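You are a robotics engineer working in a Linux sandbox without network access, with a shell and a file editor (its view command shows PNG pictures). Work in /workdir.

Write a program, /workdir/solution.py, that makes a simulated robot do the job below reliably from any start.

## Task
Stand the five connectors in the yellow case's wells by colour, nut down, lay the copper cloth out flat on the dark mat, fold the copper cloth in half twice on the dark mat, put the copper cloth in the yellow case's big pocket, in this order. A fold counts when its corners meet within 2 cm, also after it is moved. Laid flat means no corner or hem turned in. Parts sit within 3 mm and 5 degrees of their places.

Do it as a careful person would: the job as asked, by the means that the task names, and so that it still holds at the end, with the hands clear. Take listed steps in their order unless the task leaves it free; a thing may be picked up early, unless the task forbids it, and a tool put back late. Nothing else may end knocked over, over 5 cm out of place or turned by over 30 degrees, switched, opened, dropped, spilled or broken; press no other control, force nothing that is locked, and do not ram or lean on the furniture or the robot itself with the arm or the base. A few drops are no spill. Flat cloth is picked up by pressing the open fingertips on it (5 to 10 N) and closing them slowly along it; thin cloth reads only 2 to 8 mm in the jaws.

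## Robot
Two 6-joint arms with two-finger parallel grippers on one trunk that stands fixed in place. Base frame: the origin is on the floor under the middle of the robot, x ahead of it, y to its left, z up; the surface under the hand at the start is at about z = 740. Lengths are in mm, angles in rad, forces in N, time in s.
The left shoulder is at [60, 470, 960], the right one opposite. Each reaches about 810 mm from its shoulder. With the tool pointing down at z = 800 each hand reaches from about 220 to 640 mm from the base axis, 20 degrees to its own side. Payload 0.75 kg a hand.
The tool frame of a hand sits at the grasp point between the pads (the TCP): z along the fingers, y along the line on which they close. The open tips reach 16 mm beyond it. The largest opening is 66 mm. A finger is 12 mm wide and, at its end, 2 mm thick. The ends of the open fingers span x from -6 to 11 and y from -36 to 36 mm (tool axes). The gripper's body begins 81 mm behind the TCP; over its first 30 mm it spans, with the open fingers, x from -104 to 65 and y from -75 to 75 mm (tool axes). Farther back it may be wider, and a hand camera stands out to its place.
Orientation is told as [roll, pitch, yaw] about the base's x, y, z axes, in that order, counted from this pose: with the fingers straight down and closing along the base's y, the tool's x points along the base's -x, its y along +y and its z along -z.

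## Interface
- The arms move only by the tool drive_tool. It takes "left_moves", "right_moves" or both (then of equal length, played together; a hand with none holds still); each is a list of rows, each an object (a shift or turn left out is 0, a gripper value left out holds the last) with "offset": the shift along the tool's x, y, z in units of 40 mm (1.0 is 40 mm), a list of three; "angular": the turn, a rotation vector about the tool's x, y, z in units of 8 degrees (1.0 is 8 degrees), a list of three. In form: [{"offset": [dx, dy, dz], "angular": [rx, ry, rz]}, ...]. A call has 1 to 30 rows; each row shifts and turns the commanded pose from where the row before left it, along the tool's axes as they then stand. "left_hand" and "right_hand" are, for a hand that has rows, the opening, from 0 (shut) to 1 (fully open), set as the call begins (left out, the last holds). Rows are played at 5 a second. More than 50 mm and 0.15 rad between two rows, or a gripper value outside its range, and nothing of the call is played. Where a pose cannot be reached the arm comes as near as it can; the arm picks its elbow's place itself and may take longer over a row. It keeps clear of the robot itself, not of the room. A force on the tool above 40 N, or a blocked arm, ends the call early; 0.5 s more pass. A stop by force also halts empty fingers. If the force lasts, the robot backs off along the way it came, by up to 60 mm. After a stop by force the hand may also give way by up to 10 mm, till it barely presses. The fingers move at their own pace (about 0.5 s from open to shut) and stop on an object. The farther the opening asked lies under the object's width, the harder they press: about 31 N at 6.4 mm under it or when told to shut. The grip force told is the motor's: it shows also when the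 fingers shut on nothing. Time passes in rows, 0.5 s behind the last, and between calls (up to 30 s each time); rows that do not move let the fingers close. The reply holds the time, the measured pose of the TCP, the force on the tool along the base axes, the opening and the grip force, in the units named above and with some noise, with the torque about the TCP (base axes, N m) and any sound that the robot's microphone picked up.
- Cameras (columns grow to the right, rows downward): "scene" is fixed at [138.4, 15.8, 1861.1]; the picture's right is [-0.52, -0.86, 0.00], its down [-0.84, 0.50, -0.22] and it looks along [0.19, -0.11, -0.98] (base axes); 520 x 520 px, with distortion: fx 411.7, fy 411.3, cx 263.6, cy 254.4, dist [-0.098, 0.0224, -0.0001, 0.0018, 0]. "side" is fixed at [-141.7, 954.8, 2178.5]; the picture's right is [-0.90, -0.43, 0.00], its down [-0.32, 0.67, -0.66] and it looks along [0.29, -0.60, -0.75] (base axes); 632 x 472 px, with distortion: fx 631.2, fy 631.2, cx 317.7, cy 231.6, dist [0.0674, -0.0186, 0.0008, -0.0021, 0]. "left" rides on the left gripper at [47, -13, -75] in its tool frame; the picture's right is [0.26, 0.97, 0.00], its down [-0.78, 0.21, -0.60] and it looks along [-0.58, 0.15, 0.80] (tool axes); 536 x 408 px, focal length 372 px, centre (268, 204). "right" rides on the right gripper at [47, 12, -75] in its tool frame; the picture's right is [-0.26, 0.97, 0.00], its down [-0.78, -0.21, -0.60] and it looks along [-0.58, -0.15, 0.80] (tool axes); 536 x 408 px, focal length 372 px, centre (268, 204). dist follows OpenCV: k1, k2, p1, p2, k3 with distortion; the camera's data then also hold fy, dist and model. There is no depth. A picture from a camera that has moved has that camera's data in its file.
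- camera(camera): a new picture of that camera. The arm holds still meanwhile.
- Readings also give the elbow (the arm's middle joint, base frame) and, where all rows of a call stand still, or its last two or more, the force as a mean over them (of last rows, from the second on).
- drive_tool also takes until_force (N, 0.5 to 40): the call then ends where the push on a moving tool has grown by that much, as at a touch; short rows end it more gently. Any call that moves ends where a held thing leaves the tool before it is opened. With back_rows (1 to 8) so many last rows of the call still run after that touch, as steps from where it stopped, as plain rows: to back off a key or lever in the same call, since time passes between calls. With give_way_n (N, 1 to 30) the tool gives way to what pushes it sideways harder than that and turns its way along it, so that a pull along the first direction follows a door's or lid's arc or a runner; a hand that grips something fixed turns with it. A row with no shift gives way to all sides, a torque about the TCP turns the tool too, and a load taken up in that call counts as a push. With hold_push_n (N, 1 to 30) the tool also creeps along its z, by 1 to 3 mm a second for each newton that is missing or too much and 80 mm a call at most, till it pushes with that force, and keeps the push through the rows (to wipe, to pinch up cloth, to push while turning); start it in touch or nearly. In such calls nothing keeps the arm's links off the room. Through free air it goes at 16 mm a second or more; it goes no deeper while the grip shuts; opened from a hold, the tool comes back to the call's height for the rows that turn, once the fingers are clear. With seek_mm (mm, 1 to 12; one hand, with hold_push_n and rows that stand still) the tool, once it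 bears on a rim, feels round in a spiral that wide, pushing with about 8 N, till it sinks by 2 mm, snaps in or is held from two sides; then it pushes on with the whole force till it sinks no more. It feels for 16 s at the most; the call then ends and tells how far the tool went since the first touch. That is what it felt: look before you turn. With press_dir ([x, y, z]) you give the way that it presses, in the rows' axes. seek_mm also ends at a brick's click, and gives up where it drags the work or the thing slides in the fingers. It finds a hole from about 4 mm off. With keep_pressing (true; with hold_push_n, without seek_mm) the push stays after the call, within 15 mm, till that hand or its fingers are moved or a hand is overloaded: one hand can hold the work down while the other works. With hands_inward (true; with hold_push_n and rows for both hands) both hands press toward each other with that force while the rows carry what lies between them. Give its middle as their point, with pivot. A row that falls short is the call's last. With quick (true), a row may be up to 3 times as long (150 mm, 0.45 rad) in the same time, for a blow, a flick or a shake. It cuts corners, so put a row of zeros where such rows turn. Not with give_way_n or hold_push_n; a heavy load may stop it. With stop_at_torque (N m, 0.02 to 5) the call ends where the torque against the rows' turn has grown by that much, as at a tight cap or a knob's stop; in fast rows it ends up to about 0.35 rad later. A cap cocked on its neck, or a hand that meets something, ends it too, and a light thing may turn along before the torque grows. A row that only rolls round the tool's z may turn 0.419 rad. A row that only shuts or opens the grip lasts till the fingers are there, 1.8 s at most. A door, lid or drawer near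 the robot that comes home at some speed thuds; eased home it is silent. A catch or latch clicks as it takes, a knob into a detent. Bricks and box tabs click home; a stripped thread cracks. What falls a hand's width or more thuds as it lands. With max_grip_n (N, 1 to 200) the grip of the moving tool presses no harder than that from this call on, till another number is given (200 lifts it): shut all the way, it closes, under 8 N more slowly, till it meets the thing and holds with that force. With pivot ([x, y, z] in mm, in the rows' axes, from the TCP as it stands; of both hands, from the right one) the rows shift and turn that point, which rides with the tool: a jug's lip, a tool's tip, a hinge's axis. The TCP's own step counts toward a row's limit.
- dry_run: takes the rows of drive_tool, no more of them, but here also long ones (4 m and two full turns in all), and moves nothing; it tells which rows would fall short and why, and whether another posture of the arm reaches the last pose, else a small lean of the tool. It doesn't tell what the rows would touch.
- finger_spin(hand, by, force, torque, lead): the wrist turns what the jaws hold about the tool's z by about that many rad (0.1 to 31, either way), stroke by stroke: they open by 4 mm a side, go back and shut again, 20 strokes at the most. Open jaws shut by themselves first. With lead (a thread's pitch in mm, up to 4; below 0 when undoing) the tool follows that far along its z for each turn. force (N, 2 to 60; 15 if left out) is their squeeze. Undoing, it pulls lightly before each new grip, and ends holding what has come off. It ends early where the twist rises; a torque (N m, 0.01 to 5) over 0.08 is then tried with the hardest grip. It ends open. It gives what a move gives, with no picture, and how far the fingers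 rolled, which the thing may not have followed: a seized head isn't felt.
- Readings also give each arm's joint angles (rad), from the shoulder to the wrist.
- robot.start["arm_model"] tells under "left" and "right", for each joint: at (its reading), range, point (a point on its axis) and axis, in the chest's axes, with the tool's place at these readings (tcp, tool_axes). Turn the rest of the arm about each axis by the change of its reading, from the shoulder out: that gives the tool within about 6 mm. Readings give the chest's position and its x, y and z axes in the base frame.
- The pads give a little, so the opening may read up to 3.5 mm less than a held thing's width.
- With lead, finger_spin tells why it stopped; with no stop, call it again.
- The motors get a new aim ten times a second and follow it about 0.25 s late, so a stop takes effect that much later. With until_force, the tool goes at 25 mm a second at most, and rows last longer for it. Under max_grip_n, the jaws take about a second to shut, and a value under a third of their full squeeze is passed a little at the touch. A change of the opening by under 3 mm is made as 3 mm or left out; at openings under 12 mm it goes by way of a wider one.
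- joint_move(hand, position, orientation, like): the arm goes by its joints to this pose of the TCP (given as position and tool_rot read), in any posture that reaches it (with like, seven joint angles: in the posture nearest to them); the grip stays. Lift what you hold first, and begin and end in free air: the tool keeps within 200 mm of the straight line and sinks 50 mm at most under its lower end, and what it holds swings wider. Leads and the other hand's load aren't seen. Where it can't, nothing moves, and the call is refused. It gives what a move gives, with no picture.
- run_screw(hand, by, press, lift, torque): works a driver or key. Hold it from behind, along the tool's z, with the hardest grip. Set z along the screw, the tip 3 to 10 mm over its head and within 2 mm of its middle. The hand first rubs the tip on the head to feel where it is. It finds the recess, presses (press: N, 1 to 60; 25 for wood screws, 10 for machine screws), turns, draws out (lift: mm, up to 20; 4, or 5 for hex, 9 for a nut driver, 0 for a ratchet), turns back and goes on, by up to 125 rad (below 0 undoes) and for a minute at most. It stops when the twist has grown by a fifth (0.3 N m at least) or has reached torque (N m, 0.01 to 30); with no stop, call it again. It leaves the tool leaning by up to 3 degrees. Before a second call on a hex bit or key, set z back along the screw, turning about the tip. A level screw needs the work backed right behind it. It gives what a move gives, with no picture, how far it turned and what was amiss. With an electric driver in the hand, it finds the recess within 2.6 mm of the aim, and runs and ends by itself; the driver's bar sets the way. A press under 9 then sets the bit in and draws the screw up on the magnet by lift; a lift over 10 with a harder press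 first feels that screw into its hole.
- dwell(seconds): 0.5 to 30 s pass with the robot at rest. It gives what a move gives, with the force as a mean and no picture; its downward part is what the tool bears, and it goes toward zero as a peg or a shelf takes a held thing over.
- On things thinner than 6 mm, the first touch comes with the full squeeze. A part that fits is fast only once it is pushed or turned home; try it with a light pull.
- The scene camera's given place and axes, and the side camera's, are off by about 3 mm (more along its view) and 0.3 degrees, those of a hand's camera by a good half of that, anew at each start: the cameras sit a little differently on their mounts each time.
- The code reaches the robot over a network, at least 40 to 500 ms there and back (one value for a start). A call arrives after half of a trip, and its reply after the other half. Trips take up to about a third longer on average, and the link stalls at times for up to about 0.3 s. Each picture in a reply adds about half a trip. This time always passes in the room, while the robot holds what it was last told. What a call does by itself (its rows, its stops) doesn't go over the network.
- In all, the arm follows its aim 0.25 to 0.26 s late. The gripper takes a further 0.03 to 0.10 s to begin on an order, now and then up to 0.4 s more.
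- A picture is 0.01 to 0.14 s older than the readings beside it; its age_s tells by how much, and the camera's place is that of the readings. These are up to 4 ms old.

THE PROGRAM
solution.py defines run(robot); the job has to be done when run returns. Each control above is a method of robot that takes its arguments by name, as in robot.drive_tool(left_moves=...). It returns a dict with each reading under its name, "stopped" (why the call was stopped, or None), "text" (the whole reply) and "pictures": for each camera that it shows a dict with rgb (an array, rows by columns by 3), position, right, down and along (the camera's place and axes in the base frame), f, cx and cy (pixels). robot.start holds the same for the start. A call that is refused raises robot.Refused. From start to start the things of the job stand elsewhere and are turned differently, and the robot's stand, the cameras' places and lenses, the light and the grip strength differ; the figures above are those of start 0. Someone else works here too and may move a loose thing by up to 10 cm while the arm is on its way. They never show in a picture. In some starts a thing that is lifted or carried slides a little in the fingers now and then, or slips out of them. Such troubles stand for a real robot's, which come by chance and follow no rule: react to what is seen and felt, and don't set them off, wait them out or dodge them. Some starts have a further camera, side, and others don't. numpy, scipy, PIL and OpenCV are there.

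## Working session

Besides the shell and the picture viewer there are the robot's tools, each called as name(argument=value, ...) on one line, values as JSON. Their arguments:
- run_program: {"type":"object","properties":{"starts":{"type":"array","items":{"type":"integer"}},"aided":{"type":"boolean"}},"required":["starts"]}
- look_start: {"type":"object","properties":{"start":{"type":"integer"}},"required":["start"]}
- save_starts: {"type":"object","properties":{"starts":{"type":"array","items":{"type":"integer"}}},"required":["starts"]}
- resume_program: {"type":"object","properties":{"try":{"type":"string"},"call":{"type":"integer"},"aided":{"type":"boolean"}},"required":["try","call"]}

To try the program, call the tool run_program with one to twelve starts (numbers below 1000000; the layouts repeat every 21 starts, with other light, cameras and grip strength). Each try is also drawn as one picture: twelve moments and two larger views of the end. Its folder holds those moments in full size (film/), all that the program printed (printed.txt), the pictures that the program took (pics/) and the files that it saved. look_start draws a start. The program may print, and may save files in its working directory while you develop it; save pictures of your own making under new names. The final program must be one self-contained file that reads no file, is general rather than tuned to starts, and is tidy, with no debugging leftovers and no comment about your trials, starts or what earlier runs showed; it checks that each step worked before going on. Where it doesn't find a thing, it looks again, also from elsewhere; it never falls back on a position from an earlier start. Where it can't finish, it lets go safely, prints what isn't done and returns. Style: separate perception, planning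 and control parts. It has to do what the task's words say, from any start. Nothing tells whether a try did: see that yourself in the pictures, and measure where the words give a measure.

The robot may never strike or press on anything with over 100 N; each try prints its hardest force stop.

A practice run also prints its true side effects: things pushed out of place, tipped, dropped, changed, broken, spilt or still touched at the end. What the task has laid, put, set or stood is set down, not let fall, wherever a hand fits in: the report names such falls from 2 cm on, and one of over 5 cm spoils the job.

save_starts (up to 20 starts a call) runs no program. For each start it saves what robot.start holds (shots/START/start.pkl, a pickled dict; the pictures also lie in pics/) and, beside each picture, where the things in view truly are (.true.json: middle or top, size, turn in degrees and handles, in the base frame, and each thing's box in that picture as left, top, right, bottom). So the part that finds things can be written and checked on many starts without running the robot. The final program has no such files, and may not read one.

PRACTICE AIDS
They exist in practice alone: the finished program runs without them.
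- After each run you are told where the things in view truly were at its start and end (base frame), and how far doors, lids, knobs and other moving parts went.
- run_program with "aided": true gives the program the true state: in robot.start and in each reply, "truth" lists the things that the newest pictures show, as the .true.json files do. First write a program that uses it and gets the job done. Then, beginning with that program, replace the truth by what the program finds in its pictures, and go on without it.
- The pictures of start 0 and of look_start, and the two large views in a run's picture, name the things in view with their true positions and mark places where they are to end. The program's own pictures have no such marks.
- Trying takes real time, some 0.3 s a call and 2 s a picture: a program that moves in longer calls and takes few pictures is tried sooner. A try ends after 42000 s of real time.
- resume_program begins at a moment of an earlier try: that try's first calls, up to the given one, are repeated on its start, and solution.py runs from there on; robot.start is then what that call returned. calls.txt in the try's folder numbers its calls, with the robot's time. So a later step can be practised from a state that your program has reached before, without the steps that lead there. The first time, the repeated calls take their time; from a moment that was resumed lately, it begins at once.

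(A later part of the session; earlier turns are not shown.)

```bash
cd /workdir; wc -l src/*.py; cat src/80_cloth.py
```

```text
   269 src/10_geometry.py
   395 src/20_vision.py
   186 src/30_connectors.py
   184 src/35_cloth.py
   176 src/40_planning.py
   146 src/50_control.py
    98 src/60_survey.py
   271 src/70_seating.py
   414 src/80_cloth.py
    68 src/90_packing.py
  2207 total


# Pinches, one after another till one holds: opening, depth inside the tip, push, tilt.
ONE_LAYER = [(38, 12, 5, 1.5 * DEG), (46, 16, 5, 1.5 * DEG), (56, 21, 6, 1 * DEG)]
FOUR_LAYERS = [(48, 11, 5, 6 * DEG), (60, 18, 6, 6 * DEG)]
SIDE = {"left": 1, "right": -1}
SLOW_GRIP, FIRM_GRIP = 7.8, 25.0
SLOW_JAW_STEP = 1.65
RIDGE_GAP = 42.0
SAME_FACE, OTHER_FACE = 1, -1


def in_reach(poses):
    if any(p is None for p in poses.values()):
        raise Setback("the cloth is out of reach")
    return poses


class Hold:
    """How a hand holds a tip: its yaw and lean at the pinch, the way to its outer finger,
    and where on the flat cloth the fingertips are, counted from the tip."""

    SLIP = 3.5

    def __init__(self, p, gap, tip):
        self.yaw, self.lean = p[3], p[4:]
        self.outer = left_of(way(p[3])) * np.sign(left_of(way(p[3])) @ tip.outward)
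        self.skew = wrap(heading(self.outer) - heading(tip.outward))
        offset = moved(frame_of(p), TIP * UP)[:2] - (gap / 2 - self.SLIP) * self.outer - tip.xy
        self.depth, self.aside = -offset @ tip.outward, offset @ left_of(tip.outward)

    def place(self, tip, face):
        """Where the fingertips are when the held tip lies there with that face up."""
        return tip.xy - self.depth * tip.outward + face * self.aside * left_of(tip.outward)

    def turn(self, outward, face):
        """The turn of the hand after which the held tip lies that way with that face up."""
        return wrap(heading(face * turned(outward, face * self.skew)) - heading(self.outer))


class Handling:
    """Takes, carries and lays the cloth."""

    # The fingers let go low and tilted outward: a tip that was bent upright would stay raised.
    LAY_TILT, LAY_HEIGHT = 0.6, 17.0

    def __init__(self, job):
        self.job, self.rig, self.arms = job, job.rig, job.rig.arms
        self.held = {}

    def shape(self):
        return self.job.first_seen(Shape.seen_in, "cloth", [hand for hand in HANDS if hand not in self.held])

    def floor(self, hand, xy=None):
        """The height at which this hand meets what lies under the cloth."""
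        z = MAT_Z if xy is None else support_z(xy, self.job.mat, self.job.case)
        return z + self.job.touch[HANDS.index(hand)]

    def holds(self, hand):
        return 0.9 < self.rig.gap(hand) < 20

    def tips(self, hand):
        return moved(self.rig.tool(hand), TIP * UP)

    def move(self, stations, **options):
        """Leads the hands through stations (hand: pose)."""
        stopped = self.rig.glide({hand: [station[hand] for station in stations] for hand in stations[0]}, **options)
        if stopped and stopped != OUT_OF_REACH:
            raise Setback(stopped)

    def carry(self, stations, **options):
        self.move(stations, **options)
        if not all(self.holds(hand) for hand in stations[0]):
            raise Setback("the cloth has left the fingers")

    def hover(self, poses):
        """Brings the open hands to these poses from above."""
        over = {hand: self.arms[hand].reaching(p[:2], 870, p[3], p[4:]) for hand, p in poses.items()}
        near = all(norm(self.rig.pose(hand)[:2] - p[:2]) < 75 for hand, p in poses.items())
        self.move([over] * (not near) + [poses], pace=25 if near else 45, gaps=dict.fromkeys(poses, FULL_GAP), rest=1)

    def pinch_poses(self, spots, depth, tilt):
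        return in_reach({hand: pinch_pose(self.arms[hand], tip.flat(), self.floor(hand, tip.xy), depth, tilt)
                         for hand, tip in spots.items()})

    def locate(self, spots, poses):
        """Looks at each tip from two places over its pinch."""
        views = {hand: [] for hand in spots}
        for inward in (50, 0):
            self.hover({hand: backed(poses[hand], 50) - np.r_[inward * tip.outward + 14 * way(poses[hand][3]), 0, 0, 0, 0]
                        for hand, tip in spots.items()})
            for hand in spots:
                views[hand].append(self.rig.look(hand))
        found = {hand: tip_in_space(*views[hand], tip, self.floor(hand, tip.xy), 32) for hand, tip in spots.items()}
        if None in found.values():
            raise Setback("a corner is not where it was")
        return found

    def take(self, spots, pinches=ONE_LAYER, aimed=True):
        """Pinches a tip with each hand; if aimed, where the hand's camera shows it."""
        spots, waiting = dict(spots), list(spots)
        for gap, depth, push, tilt in pinches:
            if aimed:
                seeking = {hand: spots[hand] for hand in waiting}
                spots.update(self.locate(seeking, self.pinch_poses(seeking, depth, tilt)))
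            poses = self.pinch_poses({hand: spots[hand] for hand in waiting}, depth, tilt)
            self.hover({hand: backed(p, 42) for hand, p in poses.items()})
            self.rig.descend(poses, [30, 20], backed)
            for hand in waiting if aimed else []:
                seen = tip_near(self.rig.look(hand), spots[hand], self.floor(hand, spots[hand].xy), 10) or spots[hand]
                poses[hand][:2] += seen.xy - spots[hand].xy
                spots[hand] = seen
            self.touch_down(poses, gap, push)
            self.held.update({hand: Hold(self.rig.pose(hand), gap, spots[hand].flat()) for hand in waiting})
            self.shut(waiting, push, gather=True)
            waiting = self.empty_handed(waiting)
            if not waiting:
                return spots
        raise Setback("the fingers get no hold on the cloth")

    def ridge_poses(self, spots, leans):
        return in_reach({hand: ridge_pose(self.arms[hand], spot, self.floor(hand, spot.xy), leans.get(hand, 0.0))
                         for hand, spot in spots.items()})

    def take_ridges(self, spots, leans):
        """Pinches a ridge of the upper layer with each hand, with as much cloth from either side."""
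        waiting = list(spots)
        for gap, push in ((RIDGE_GAP, 5), (RIDGE_GAP + 10, 7)):
            poses = self.ridge_poses({hand: spots[hand] for hand in waiting}, leans)
            self.rig.descend(poses, [30, 20], backed)
            self.touch_down(poses, gap, push)
            self.held.update({hand: Hold(self.rig.pose(hand), gap, spots[hand]) for hand in waiting})
            self.shut(waiting, push)
            waiting = self.empty_handed(waiting)
            if not waiting:
                return
        raise Setback("the fingers get no hold on the cloth")

    def empty_handed(self, hands):
        """Opens and lifts those of the hands that have shut on nothing. Gives them."""
        empty = [hand for hand in hands if not self.holds(hand)]
        if empty:
            self.rig.still(empty, 1, gaps=dict.fromkeys(empty, 20))
            self.move([self.lift_off(empty, 40)])
        return empty

    def touch_down(self, poses, gap, push):
        """Presses the open fingertips down at these poses."""
        rig = self.rig
        for height in (12, 10, 9):
            rig.descend(poses, [height], gaps=dict.fromkeys(poses, gap))
            if all(norm(rig.pose(hand)[:2] - p[:2]) < 2.5 for hand, p in poses.items()):
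                break
        rig.descend(poses, [3, -2])
        for _ in range(3):
            rig.still(poses, 4, hold_push_n=push)
            heights = {hand: rig.pose(hand)[2] - p[2] for hand, p in poses.items()}
            if max(heights.values()) < 6:
                break
        for hand, height in heights.items():
            self.job.touch[HANDS.index(hand)] += 0.3 * np.clip(height, -3, 3)

    def shut(self, hands, push, gather=False):
        """Closes slowly. To gather, the hand moves so that its inner finger stands still."""
        count = int(max(self.rig.gap(hand) for hand in hands) / 2 / SLOW_JAW_STEP) + 4
        rows = {}
        for hand in hands:
            inward = -gather * np.sign(self.rig.tool(hand)[:2, 1] @ self.held[hand].outer)
            runs = 3 + np.minimum(SLOW_JAW_STEP * np.arange(1, count + 1), self.rig.gap(hand) / 2)
            rows[hand] = [np.r_[0, 0, 0, 0, inward * step, 0] for step in np.diff(runs, prepend=0)]
        shut = dict.fromkeys(hands, 0)
        self.rig.drive(rows, gaps=shut, hold_push_n=push, max_grip_n=SLOW_GRIP)
        self.rig.still(hands, 2, gaps=shut, hold_push_n=push, max_grip_n=FIRM_GRIP)

    def station(self, places, height, turns, leans=None):
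        """Poses with the fingertips that high over the mat, each hand turned from its yaw at the pinch."""
        poses = {}
        for hand, xy in places.items():
            arm = self.arms[hand]
            yaw = np.clip(self.held[hand].yaw + turns[hand], arm.bearing(xy) - 2.3, arm.bearing(xy) + 2.3)
            poses[hand] = arm.reaching(xy, self.floor(hand) + height, yaw, leans[hand] if leans else (0.0, 0.0))
        return poses

    def over(self, targets, face, height, tilt=0.0, shift=(0.0, 0.0)):
        """Poses that have the held tips over their targets, with that face up."""
        return self.station({hand: self.held[hand].place(tip, face) + shift for hand, tip in targets.items()}, height,
                            {hand: self.held[hand].turn(tip.outward, face) for hand, tip in targets.items()},
                            {hand: -tilt * tip.outward for hand, tip in targets.items()})

    def lift_off(self, hands, height=30):
        return {hand: raised(self.rig.pose(hand), height) for hand in hands}

    def release(self, poses, gap=22):
        """Comes down to the poses, opens and draws the fingers back, so that nothing is taken along."""
        self.rig.descend(poses, [12, 5, 0])
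        self.rig.still(poses, 1, gaps=dict.fromkeys(poses, gap))
        away = {hand: withdrawn(p, 40) for hand, p in poses.items()}
        self.move([away, {hand: raised(p, 30) for hand, p in away.items()}], pace=12)
        for hand in poses:
            del self.held[hand]

    def lay_down(self, targets, face):
        self.release(self.over(targets, face, self.LAY_HEIGHT, self.LAY_TILT))

    def let_go(self):
        """Lowers whatever the hands still hold to the mat, and opens them."""
        holding = [hand for hand in self.held if self.holds(hand)]
        places = {hand: self.tips(hand)[:2] for hand in holding}
        if any(self.tips(hand)[2] > MAT_Z + 40 for hand in holding):
            middle = np.mean(list(places.values()), 0)
            shift = np.clip((420, self.job.mat[1] / 2) - middle, -400, 400)
            turns = dict.fromkeys(holding, 0.0)
            places = {hand: xy + shift for hand, xy in places.items()}
            height = max(self.tips(hand)[2] for hand in holding) - MAT_Z
            self.rig.glide({hand: [self.station({hand: xy}, z, turns)[hand] for z in (max(height, 130), 30)]
                            for hand, xy in places.items()}, pace=20)
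        self.rig.still(HANDS, 2, gaps=dict.fromkeys(HANDS, 40))
        self.held = {}


class Spreading(Handling):
    """Lays the cloth out flat."""

    def fetch(self, shape):
        """Takes the cloth by its middle, wherever it is, and lays it in a heap on the left of the mat."""
        spot = shape.core()
        hand = min(HANDS, key=lambda hand: norm(spot - self.arms[hand].shoulder[:2]))
        spots = {hand: Tip(spot, spot - self.arms[hand].shoulder[:2])}
        self.hover({hand: backed(self.ridge_poses(spots, {})[hand], 60)})
        self.take_ridges(spots, {})
        heap = np.array([380.0, 30.0 + 90 * (hand == "left")])
        self.carry([self.lift_off([hand]), self.station({hand: spot}, 340, {hand: 0.0}),
                    self.station({hand: heap + (0, 60)}, 340, {hand: 0.0})], pace=25)
        self.release(self.station({hand: heap}, 45, {hand: 0.0}), 40)

    def open_out(self, shape):
        """From a heap by way of a roll and a triangle, which show the corners one after the other."""
        self.take({"left": best_tip(self.arms["left"], shape)})
        face = min((SAME_FACE, OTHER_FACE), key=lambda face: abs(self.held["left"].yaw + self.held["left"].turn(way(np.pi / 2), face)))
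        self.draw_out(shape.middle, face)
        tail = self.shape().farthest((0.0, -1.0))
        self.take({"right": tail})
        corner = self.lay_triangle({"left": face, "right": SAME_FACE})
        shape = self.shape()
        neighbours = [tip for tip in shape.tips() if abs(norm(tip.xy - corner.xy) - CLOTH_SIDE) < 35
                      and tip.xy[0] < corner.xy[0] - 120]
        if not neighbours:
            raise Setback("no second corner shows")
        self.lay_by_edge({**self.take({"left": neighbours[0]}), "right": corner}, SAME_FACE)

    def draw_out(self, start, face):
        """Hangs the cloth from the left hand and draws it out to the left: a corner ends up as its tail."""
        x = max(340, self.job.mat[0] - 125)
        turn_by = self.held["left"].turn(way(np.pi / 2), face)

        def station(xy, height, share=1.0):
            return self.station({"left": xy}, height, {"left": share * turn_by})

        self.carry([self.lift_off(["left"]), station(start, 250, 0.4), station((x + 20, 180), 475, 0.8),
                    station((x, -75), 470)], pace=30, rest=4)
        self.carry([station((x, y), height) for y, height in ((-55, 390), (95, 250), (300, 60), (385, 30))], pace=24)

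    def lay_triangle(self, faces):
        """Lifts the roll by both ends and lays it so that its loose corners point to the robot.

        The right hand keeps its corner. Gives where that lies.
        """
        half = norm(self.tips("left") - self.tips("right")) / 2 - 2
        outwards = {hand: np.array([0.0, SIDE[hand]]) for hand in HANDS}
        ends = {hand: Tip((545, self.job.mat[1] / 2 + 50) + (half + self.held[hand].depth) * outwards[hand], outwards[hand])
                for hand in HANDS}

        def over(shift, height, tilt=0.0):
            return {hand: self.over({hand: ends[hand]}, faces[hand], height, tilt, shift)[hand] for hand in HANDS}

        self.carry([self.lift_off(HANDS), over((-205, 80), 170), over((-250, 0), 290)], pace=24, rest=4)
        self.carry([over((-235, 0), 215), over((-45, 0), 50, 0.3), over((0, 0), 26, 0.5)], pace=20)
        self.lay_down({"left": ends["left"]}, faces["left"])
        return ends["right"]

    def lay_again(self, shape):
        corners = shape.corners()
        spots = self.take(best_edge(self.arms, zip(corners, corners[1:] + corners[:1]), shape))
        self.lay_by_edge(spots, OTHER_FACE if turns_over(spots, shape) else SAME_FACE)

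    def lay_by_edge(self, spots, face):
        """Hangs the cloth from two neighbouring corners and lays it toward the robot, its far hem dragging."""
        middle = cloth_place(self.job.mat)
        targets = {hand: Tip(middle + (-CLOTH_SIDE / 2, SIDE[hand] * CLOTH_SIDE / 2), (-1, SIDE[hand])) for hand in HANDS}

        def over(run, height, tilt=0.0):
            return self.over(targets, face, height, tilt, (run, 0))

        start, first = self.lift_off(HANDS), over(200, 300)
        half_way = {hand: (start[hand] + first[hand]) / 2 for hand in HANDS}
        self.carry([start, half_way, first, over(300, 345)], pace=25, rest=2)
        self.carry([over(run, height) for run, height in ((240, 270), (150, 215), (40, 215), (10, 345))], pace=28)
        farthest = min(370, self.job.mat[0] + MAT_HALF - targets["left"].xy[0] - 18)
        self.carry([over(farthest, 340)], pace=25, rest=4)
        self.carry([over(*step) for step in ((farthest - 35, 285), (235, 262), (130, 190), (32, 80, 0.2), (4, 34, 0.45))], pace=20)
        self.lay_down(targets, face)

    def brush(self, shape):
        """One hand holds the cloth down; the other passes outward just above it and turns a flap back."""
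        dent = shape.dents(0.0)[0]
        hand, other = HANDS if dent.xy[1] > shape.middle[1] else HANDS[::-1]
        arm = self.arms[hand]
        yaw = arm.bearing(dent.xy) + wrap(heading(dent.outward) - arm.bearing(dent.xy), np.pi)

        def over(run):
            return arm.reaching(dent.xy + run * dent.outward, self.floor(hand) + 5, yaw)

        spot = shape.middle - 45 * unit(dent.xy - shape.middle) + (0, 40 * SIDE[other])
        pin = self.arms[other].reaching(spot, self.floor(other), self.arms[other].bearing(spot))
        runs = np.linspace(-dent.flaw - 25, dent.flaw + 8, 4)
        self.hover({hand: raised(over(runs[0] - 12), 55), other: raised(pin, 55)})
        self.rig.descend({hand: over(runs[0] - 12), other: pin}, [40, 25, 10], gaps=dict.fromkeys(HANDS, 0))
        self.rig.still([other], 4, hold_push_n=4, keep_pressing=True)
        self.rig.descend({hand: over(runs[0] - 6)}, [3])
        for run in runs:
            self.rig.descend({hand: over(run)}, [0])
        self.move([{hand: raised(over(runs[-1]), 55), other: raised(pin, 55)}], pace=15)


class Folding(Handling):
    """Folds the flat cloth twice and puts it into the pocket.

    For a fold the hands lift the cloth by the line of the crease, so that its halves hang
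    side by side, and lay them down together.
    """

    # The way down: how far the hands are short of their landing, their height, the share of their tilt.
    DRAPE = [(215, 172, 0.0), (185, 140, 0.0), (130, 112, 0.0), (65, 70, 0.3), (15, 30, 0.8), (0, 12, 1.0)]
    # The near hand leans back to make room for the far one.
    APART = {"left": 0.69, "right": 0.12}
    PEEL, BITE = 12.0, 7.0

    def find_hems(self, hems, leans):
        self.hover({hand: backed(p, 42) for hand, p in self.ridge_poses(hems, leans).items()})
        found = {hand: hem_near(self.rig.look(hand), hem, self.floor(hand)) for hand, hem in hems.items()}
        if None in found.values():
            raise Setback("a hem is not where it was")
        return found

    def drape(self, ends, trailing, tilts, aside=0.0):
        """Lifts the cloth and lays it so that it trails behind the hands, which come in from aside."""
        turns = dict.fromkeys(ends, 0.0)

        def station(places, height, share):
            leans = {hand: self.held[hand].lean + share * np.array(tilts[hand]) for hand in ends}
            return self.station(places, height, turns, leans)

        def over(run, height, share):
            shift = run * trailing + aside * np.clip((run - 140) / 75, 0, 1) * left_of(trailing)
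            return station({hand: xy + shift for hand, xy in ends.items()}, height, share)

        hanging, *sinking, landed = (over(*step) for step in self.DRAPE)
        lifted = station({hand: self.tips(hand)[:2] for hand in ends}, 178, 0.0)
        self.carry([self.lift_off(ends, 25), lifted, hanging], pace=16, rest=3)
        self.carry(sinking, pace=16)
        self.release(landed)

    def halve(self, shape):
        """The first fold: its crease comes to lie across the mat, toward the robot."""
        right, _, left, _ = side_middles(shape.frame())
        hems = self.find_hems({"left": left, "right": right}, {})
        self.take_ridges({hand: hem.inside(10) for hand, hem in hems.items()}, {})
        half = norm(self.tips("left") - self.tips("right")) / 2 + 1
        middle = strip_place(self.job.mat)
        self.drape({hand: middle + (0, SIDE[hand] * half) for hand in HANDS}, way(0.0), dict.fromkeys(HANDS, (0.4, 0)))

    def bare_lower_hem(self, hem):
        """Slides the upper layer back till the lower one's hem lies bare. Gives that hem."""
        hem = self.find_hems({"right": hem}, self.APART)["right"]
        for _ in range(3):
            poses = self.ridge_poses({"right": hem.inside(20)}, self.APART)
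            self.rig.descend(poses, [30, 20], backed)
            self.touch_down(poses, RIDGE_GAP, 5)
            self.rig.slide("right", -self.PEEL * hem.outward, 5)
            self.move([self.lift_off(["right"], 45)], pace=45)
            before, hem = hem, self.find_hems({"right": hem}, self.APART)["right"]
            if (before.xy - hem.xy) @ hem.outward < self.PEEL - self.BITE + 1:
                break
        return hem

    def quarter(self, shape):
        """The second fold: its crease comes to lie toward the case."""
        _, far, _, near = side_middles(shape.frame())
        hems = self.find_hems({"left": near, "right": self.bare_lower_hem(far)}, self.APART)
        self.take_ridges({hand: hem.inside(self.BITE) for hand, hem in hems.items()}, self.APART)
        span = norm(self.tips("left") - self.tips("right")) + 1
        end = packet_place(self.job.case)
        self.drape({"left": end, "right": end + (span, 0)}, way(np.pi / 2),
                   {"left": (-0.2, 0), "right": (0, 0.4)}, end[0] - 328)

    def stow(self, shape):
        """Takes the packet by the middle of its last fold, where no layer can be missed, and tows it into the pocket."""
        self.job.find_landmarks()
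        self.take({"right": side_middles(shape.frame())[0]}, FOUR_LAYERS, aimed=False)
        start, entry = self.tips("right")[:2], pocket_entry(self.job.case)
        inward = entry.outward

        def station(xy, height, tilt=0.0):
            return self.station({"right": xy}, height, {"right": self.held["right"].turn(inward, SAME_FACE)},
                                {"right": -tilt * inward})

        def beyond_wall(run, height, tilt=0.0):
            return station(entry.xy + run * inward + 10 * np.clip(1 - run / 150, 0, 1) * left_of(inward), height, tilt)

        way_left = (entry.xy - start) @ inward
        run_up = [station(start + 0.4 * (entry.xy - start), 45)] * int(way_left > 60)
        over_wall = [beyond_wall(run, height) for run, height in ((-20, 72), (40, 70), (100, 55)) if run > 15 - way_left]
        self.carry([self.lift_off(["right"], 25), *run_up, *over_wall, beyond_wall(172, 28)], pace=12)
        self.release(beyond_wall(182, 16, 0.3), 30)
```

```bash
cd /workdir; cat src/90_packing.py; cat src/50_control.py
```

```text
class Packing:
    """Looks at the cloth and takes the step that its state calls for, till it lies folded in the pocket."""

    MOST_STEPS = 24
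    MOST_DENT = 13.0
    FOLD_SLACK = 13.0

    def __init__(self, job):
        self.job, self.spreading, self.folding = job, Spreading(job), Folding(job)
        self.history = []

    def last(self, *steps):
        return bool(self.history) and self.history[-1] in steps

    def next_step(self, shape):
        """What to do with cloth of that shape; None if it is packed."""
        spreading, folding, half = self.spreading, self.folding, CLOTH_SIDE / 2
        if self.last(folding.stow) and beyond_pocket(shape, self.job.case) < 6:
            return None
        if self.last(folding.quarter, folding.stow) and measures(shape, half, half, self.FOLD_SLACK + 5):
            return folding.stow
        if self.last(folding.halve, folding.quarter) and measures(shape, half, CLOTH_SIDE, self.FOLD_SLACK):
            return folding.quarter
        if is_square(shape) and lies_ready(shape, self.job.mat):
            if not shape.dents(self.MOST_DENT):
                return folding.halve
            if self.history[-2:] != [spreading.brush] * 2:
                return spreading.brush
        if shape.share > 0.68:
            return spreading.lay_again
        return spreading.open_out if best_tip(self.job.rig.arms["left"], shape) else spreading.fetch

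    def run(self):
        """Gives whether the folded cloth lies in the pocket."""
        for _ in range(self.MOST_STEPS):
            shape = self.spreading.shape()
            step = self.next_step(shape)
            if step is None:
                return True
            self.history.append(step)
            try:
                step(shape)
            except Setback:
                step.__self__.let_go()
        return False


def do_job(job):
    """Gives what is not done."""
    job.survey()
    undone = [f"the {name} connector is not in its well" for name in Seating(job).run()]
    job.find_landmarks()
    if not Packing(job).run():
        undone.append("the cloth does not lie folded twice in the pocket")
    return undone


def run(robot):
    job = Job(robot)
    try:
        undone = do_job(job)
    except (Setback, robot.Refused) as trouble:
        undone = [f"the job was broken off: {trouble}"]
        job.rig.still(HANDS, 2, gaps=dict.fromkeys(HANDS, FULL_GAP))
    job.park(*HANDS)
    print("Not done: " + "; ".join(undone) if undone else "Done.")


# ======================================================================================
# Control: the robot's calls, in true poses
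# ======================================================================================

OUT_OF_REACH = "out of reach"


class Rig:
    """Moves the hands and takes pictures, with the arms' errors taken out."""

    MAX_ROWS = 30

    def __init__(self, robot):
        self.robot = robot
        self.readings = {key: value for key, value in robot.start.items() if key != "pictures"}
        chest = np.array(self.readings["chest position"])
        self.arms = {hand: Arm(self.readings["arm_model"][hand], chest) for hand in HANDS}
        self.aims = {hand: self.read_frame(hand) for hand in HANDS}
        self.fixed_cameras = [camera for camera in ("scene", "side") if camera in robot.start.get("pictures", {})]
        self.tones = {}
        self.scene_twist = np.zeros(6)

    def call(self, control, **arguments):
        reply = getattr(self.robot, control)(**arguments)
        self.readings.update({key: value for key, value in reply.items() if key != "pictures"})
        return reply

    def joints(self, hand):
        return np.array(self.readings[hand + "_joint angles"])[Arm.JOINTS]

    def read_frame(self, hand):
        rotation = Rotation.from_euler("xyz", self.readings[hand + "_tool_rot"]).as_matrix()
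        return frame(rotation @ FINGERS_DOWN, self.readings[hand + "_position"])

    def tool(self, hand):
        return self.arms[hand].correction(self.joints(hand)) @ self.read_frame(hand)

    def pose(self, hand):
        tool = self.tool(hand)
        return pose_of(tool, self.arms[hand].bearing(tool[:3, 3]) - self.joints(hand)[5] * self.arms[hand].roll_sign)

    def lag(self, hand):
        """The twist from where the hand was told to be to where it is."""
        step = np.linalg.inv(self.aims[hand]) @ self.read_frame(hand)
        return np.r_[rotvec_of(step[:3, :3]), step[:3, 3]]

    def gap(self, hand):
        return self.readings[hand + "_finger_gap"]

    def force(self, hand):
        return np.array(self.readings[hand + "_wrist_force"])

    def look(self, camera):
        view = View(self.call("camera", camera=camera)["pictures"][camera], self.tones.get(camera))
        if camera in HANDS:
            view.joints, view.tool, view.gap = self.joints(camera), self.tool(camera), self.gap(camera)
            view.frame = self.arms[camera].true_camera(view.joints, view.read_frame)
        elif camera == "scene":
            view.frame = view.read_frame @ twist(self.scene_twist)
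        return view

    def rows(self, hand, poses, start, longest=1.0):
        """Rows that lead from the read frame start through the true poses."""
        arm, q, rows = self.arms[hand], self.joints(hand), []
        for p in poses:
            solved = arm.joints_for(p, 0.0)
            q = q if solved is None else solved
            goal = np.linalg.inv(arm.correction(q)) @ frame_of(p)
            step = np.linalg.inv(start) @ goal
            shift, rotvec = step[:3, 3], rotvec_of(step[:3, :3])
            shift = shift * min(1.0, longest * 49 / max(norm(shift), 1e-9))
            rotvec = rotvec * min(1.0, longest * 0.148 / max(norm(rotvec), 1e-9))
            rows.append(np.r_[rotvec, shift])
            start = start @ twist(rows[-1])
        return rows

    @staticmethod
    def moves(rows):
        return {hand + "_moves": [{"offset": (s[3:] / 40).tolist(), "angular": (s[:3] / (8 * DEG)).tolist()}
                                  for s in steps] for hand, steps in rows.items()}

    def drive(self, rows, gaps=None, **options):
        """Plays rows (hand: list of twists in the tool's axes). Gives why it stopped, or None."""
        count = len(next(iter(rows.values())))
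        for first in range(0, count, self.MAX_ROWS):
            part = {hand: steps[first:first + self.MAX_ROWS] for hand, steps in rows.items()}
            arguments = self.moves(part)
            if first == 0:
                arguments.update({hand + "_hand": float(gap / FULL_GAP) for hand, gap in (gaps or {}).items()})
            reply = self.call("drive_tool", **arguments, **options)
            stopped = reply["stopped"] or (OUT_OF_REACH if OUT_OF_REACH in reply["text"] else None)
            for hand, steps in part.items():
                for step in steps:
                    self.aims[hand] = self.aims[hand] @ twist(step)
                if stopped or norm(self.lag(hand)[3:]) > 45:
                    self.aims[hand] = self.read_frame(hand)
                elif "hold_push_n" in options:
                    self.aims[hand] = self.aims[hand] @ frame(np.eye(3), self.lag(hand)[5] * UP)
            if stopped:
                return stopped
        return None

    def glide(self, paths, pace=35.0, gaps=None, rest=0, heed=0.2, **options):
        """Leads the hands through their poses (hand: list of poses), pace mm a row.

        heed: the share of the joints' present lag that the way makes up for.
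        """
        paths = {hand: [self.pose(hand), *path] for hand, path in paths.items()}
        legs = {hand: list(zip(path, path[1:])) for hand, path in paths.items()}
        poses = {hand: [] for hand in paths}
        for leg in zip(*legs.values()):
            count = max(max(norm(b[:3] - a[:3]) / pace, norm(b[3:] - a[3:]) / min(0.125, pace / 150))
                        for a, b in leg)
            count = max(1, int(np.ceil(count - 0.2)))
            for hand, (a, b) in zip(paths, leg):
                poses[hand] += [a + (b - a) * (k + 1) / count for k in range(count)]
        for hand in paths:
            self.aims[hand] = self.aims[hand] @ twist(heed * self.lag(hand))
        rows = {hand: self.rows(hand, poses[hand], self.aims[hand]) + [np.zeros(6)] * rest
                for hand in paths}
        return self.drive(rows, gaps, **options)

    def settle(self, goals, **options):
        """A short step to the goals (hand: pose) that makes up for the joints' present lag."""
        if self.glide({hand: [goal] for hand, goal in goals.items()}, pace=5, heed=0.75, **options):
            raise Setback("the way is blocked")

    def descend(self, goals, heights, offset=raised, **options):
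        """Comes down on the goals step by step. The joints keep turning one way, so their lag is steady."""
        for height in heights:
            self.settle({hand: offset(goal, height) for hand, goal in goals.items()}, **options)

    def slide(self, hand, by, push):
        """Slides the pressing fingertips that far over what they press on."""
        goal = self.tool(hand)[:2, 3] + by
        for _ in range(6):
            miss = goal - self.tool(hand)[:2, 3]
            if miss @ unit(by) < 2.5:
                break
            step = np.r_[0, 0, 0, at_height(miss, 0.0) @ self.tool(hand)[:3, :3] / 3]
            self.drive({hand: [step] * 3 + [np.zeros(6)]}, hold_push_n=push)

    def still(self, hands, count, gaps=None, **options):
        return self.drive({hand: [np.zeros(6)] * count for hand in hands}, gaps, **options)
```

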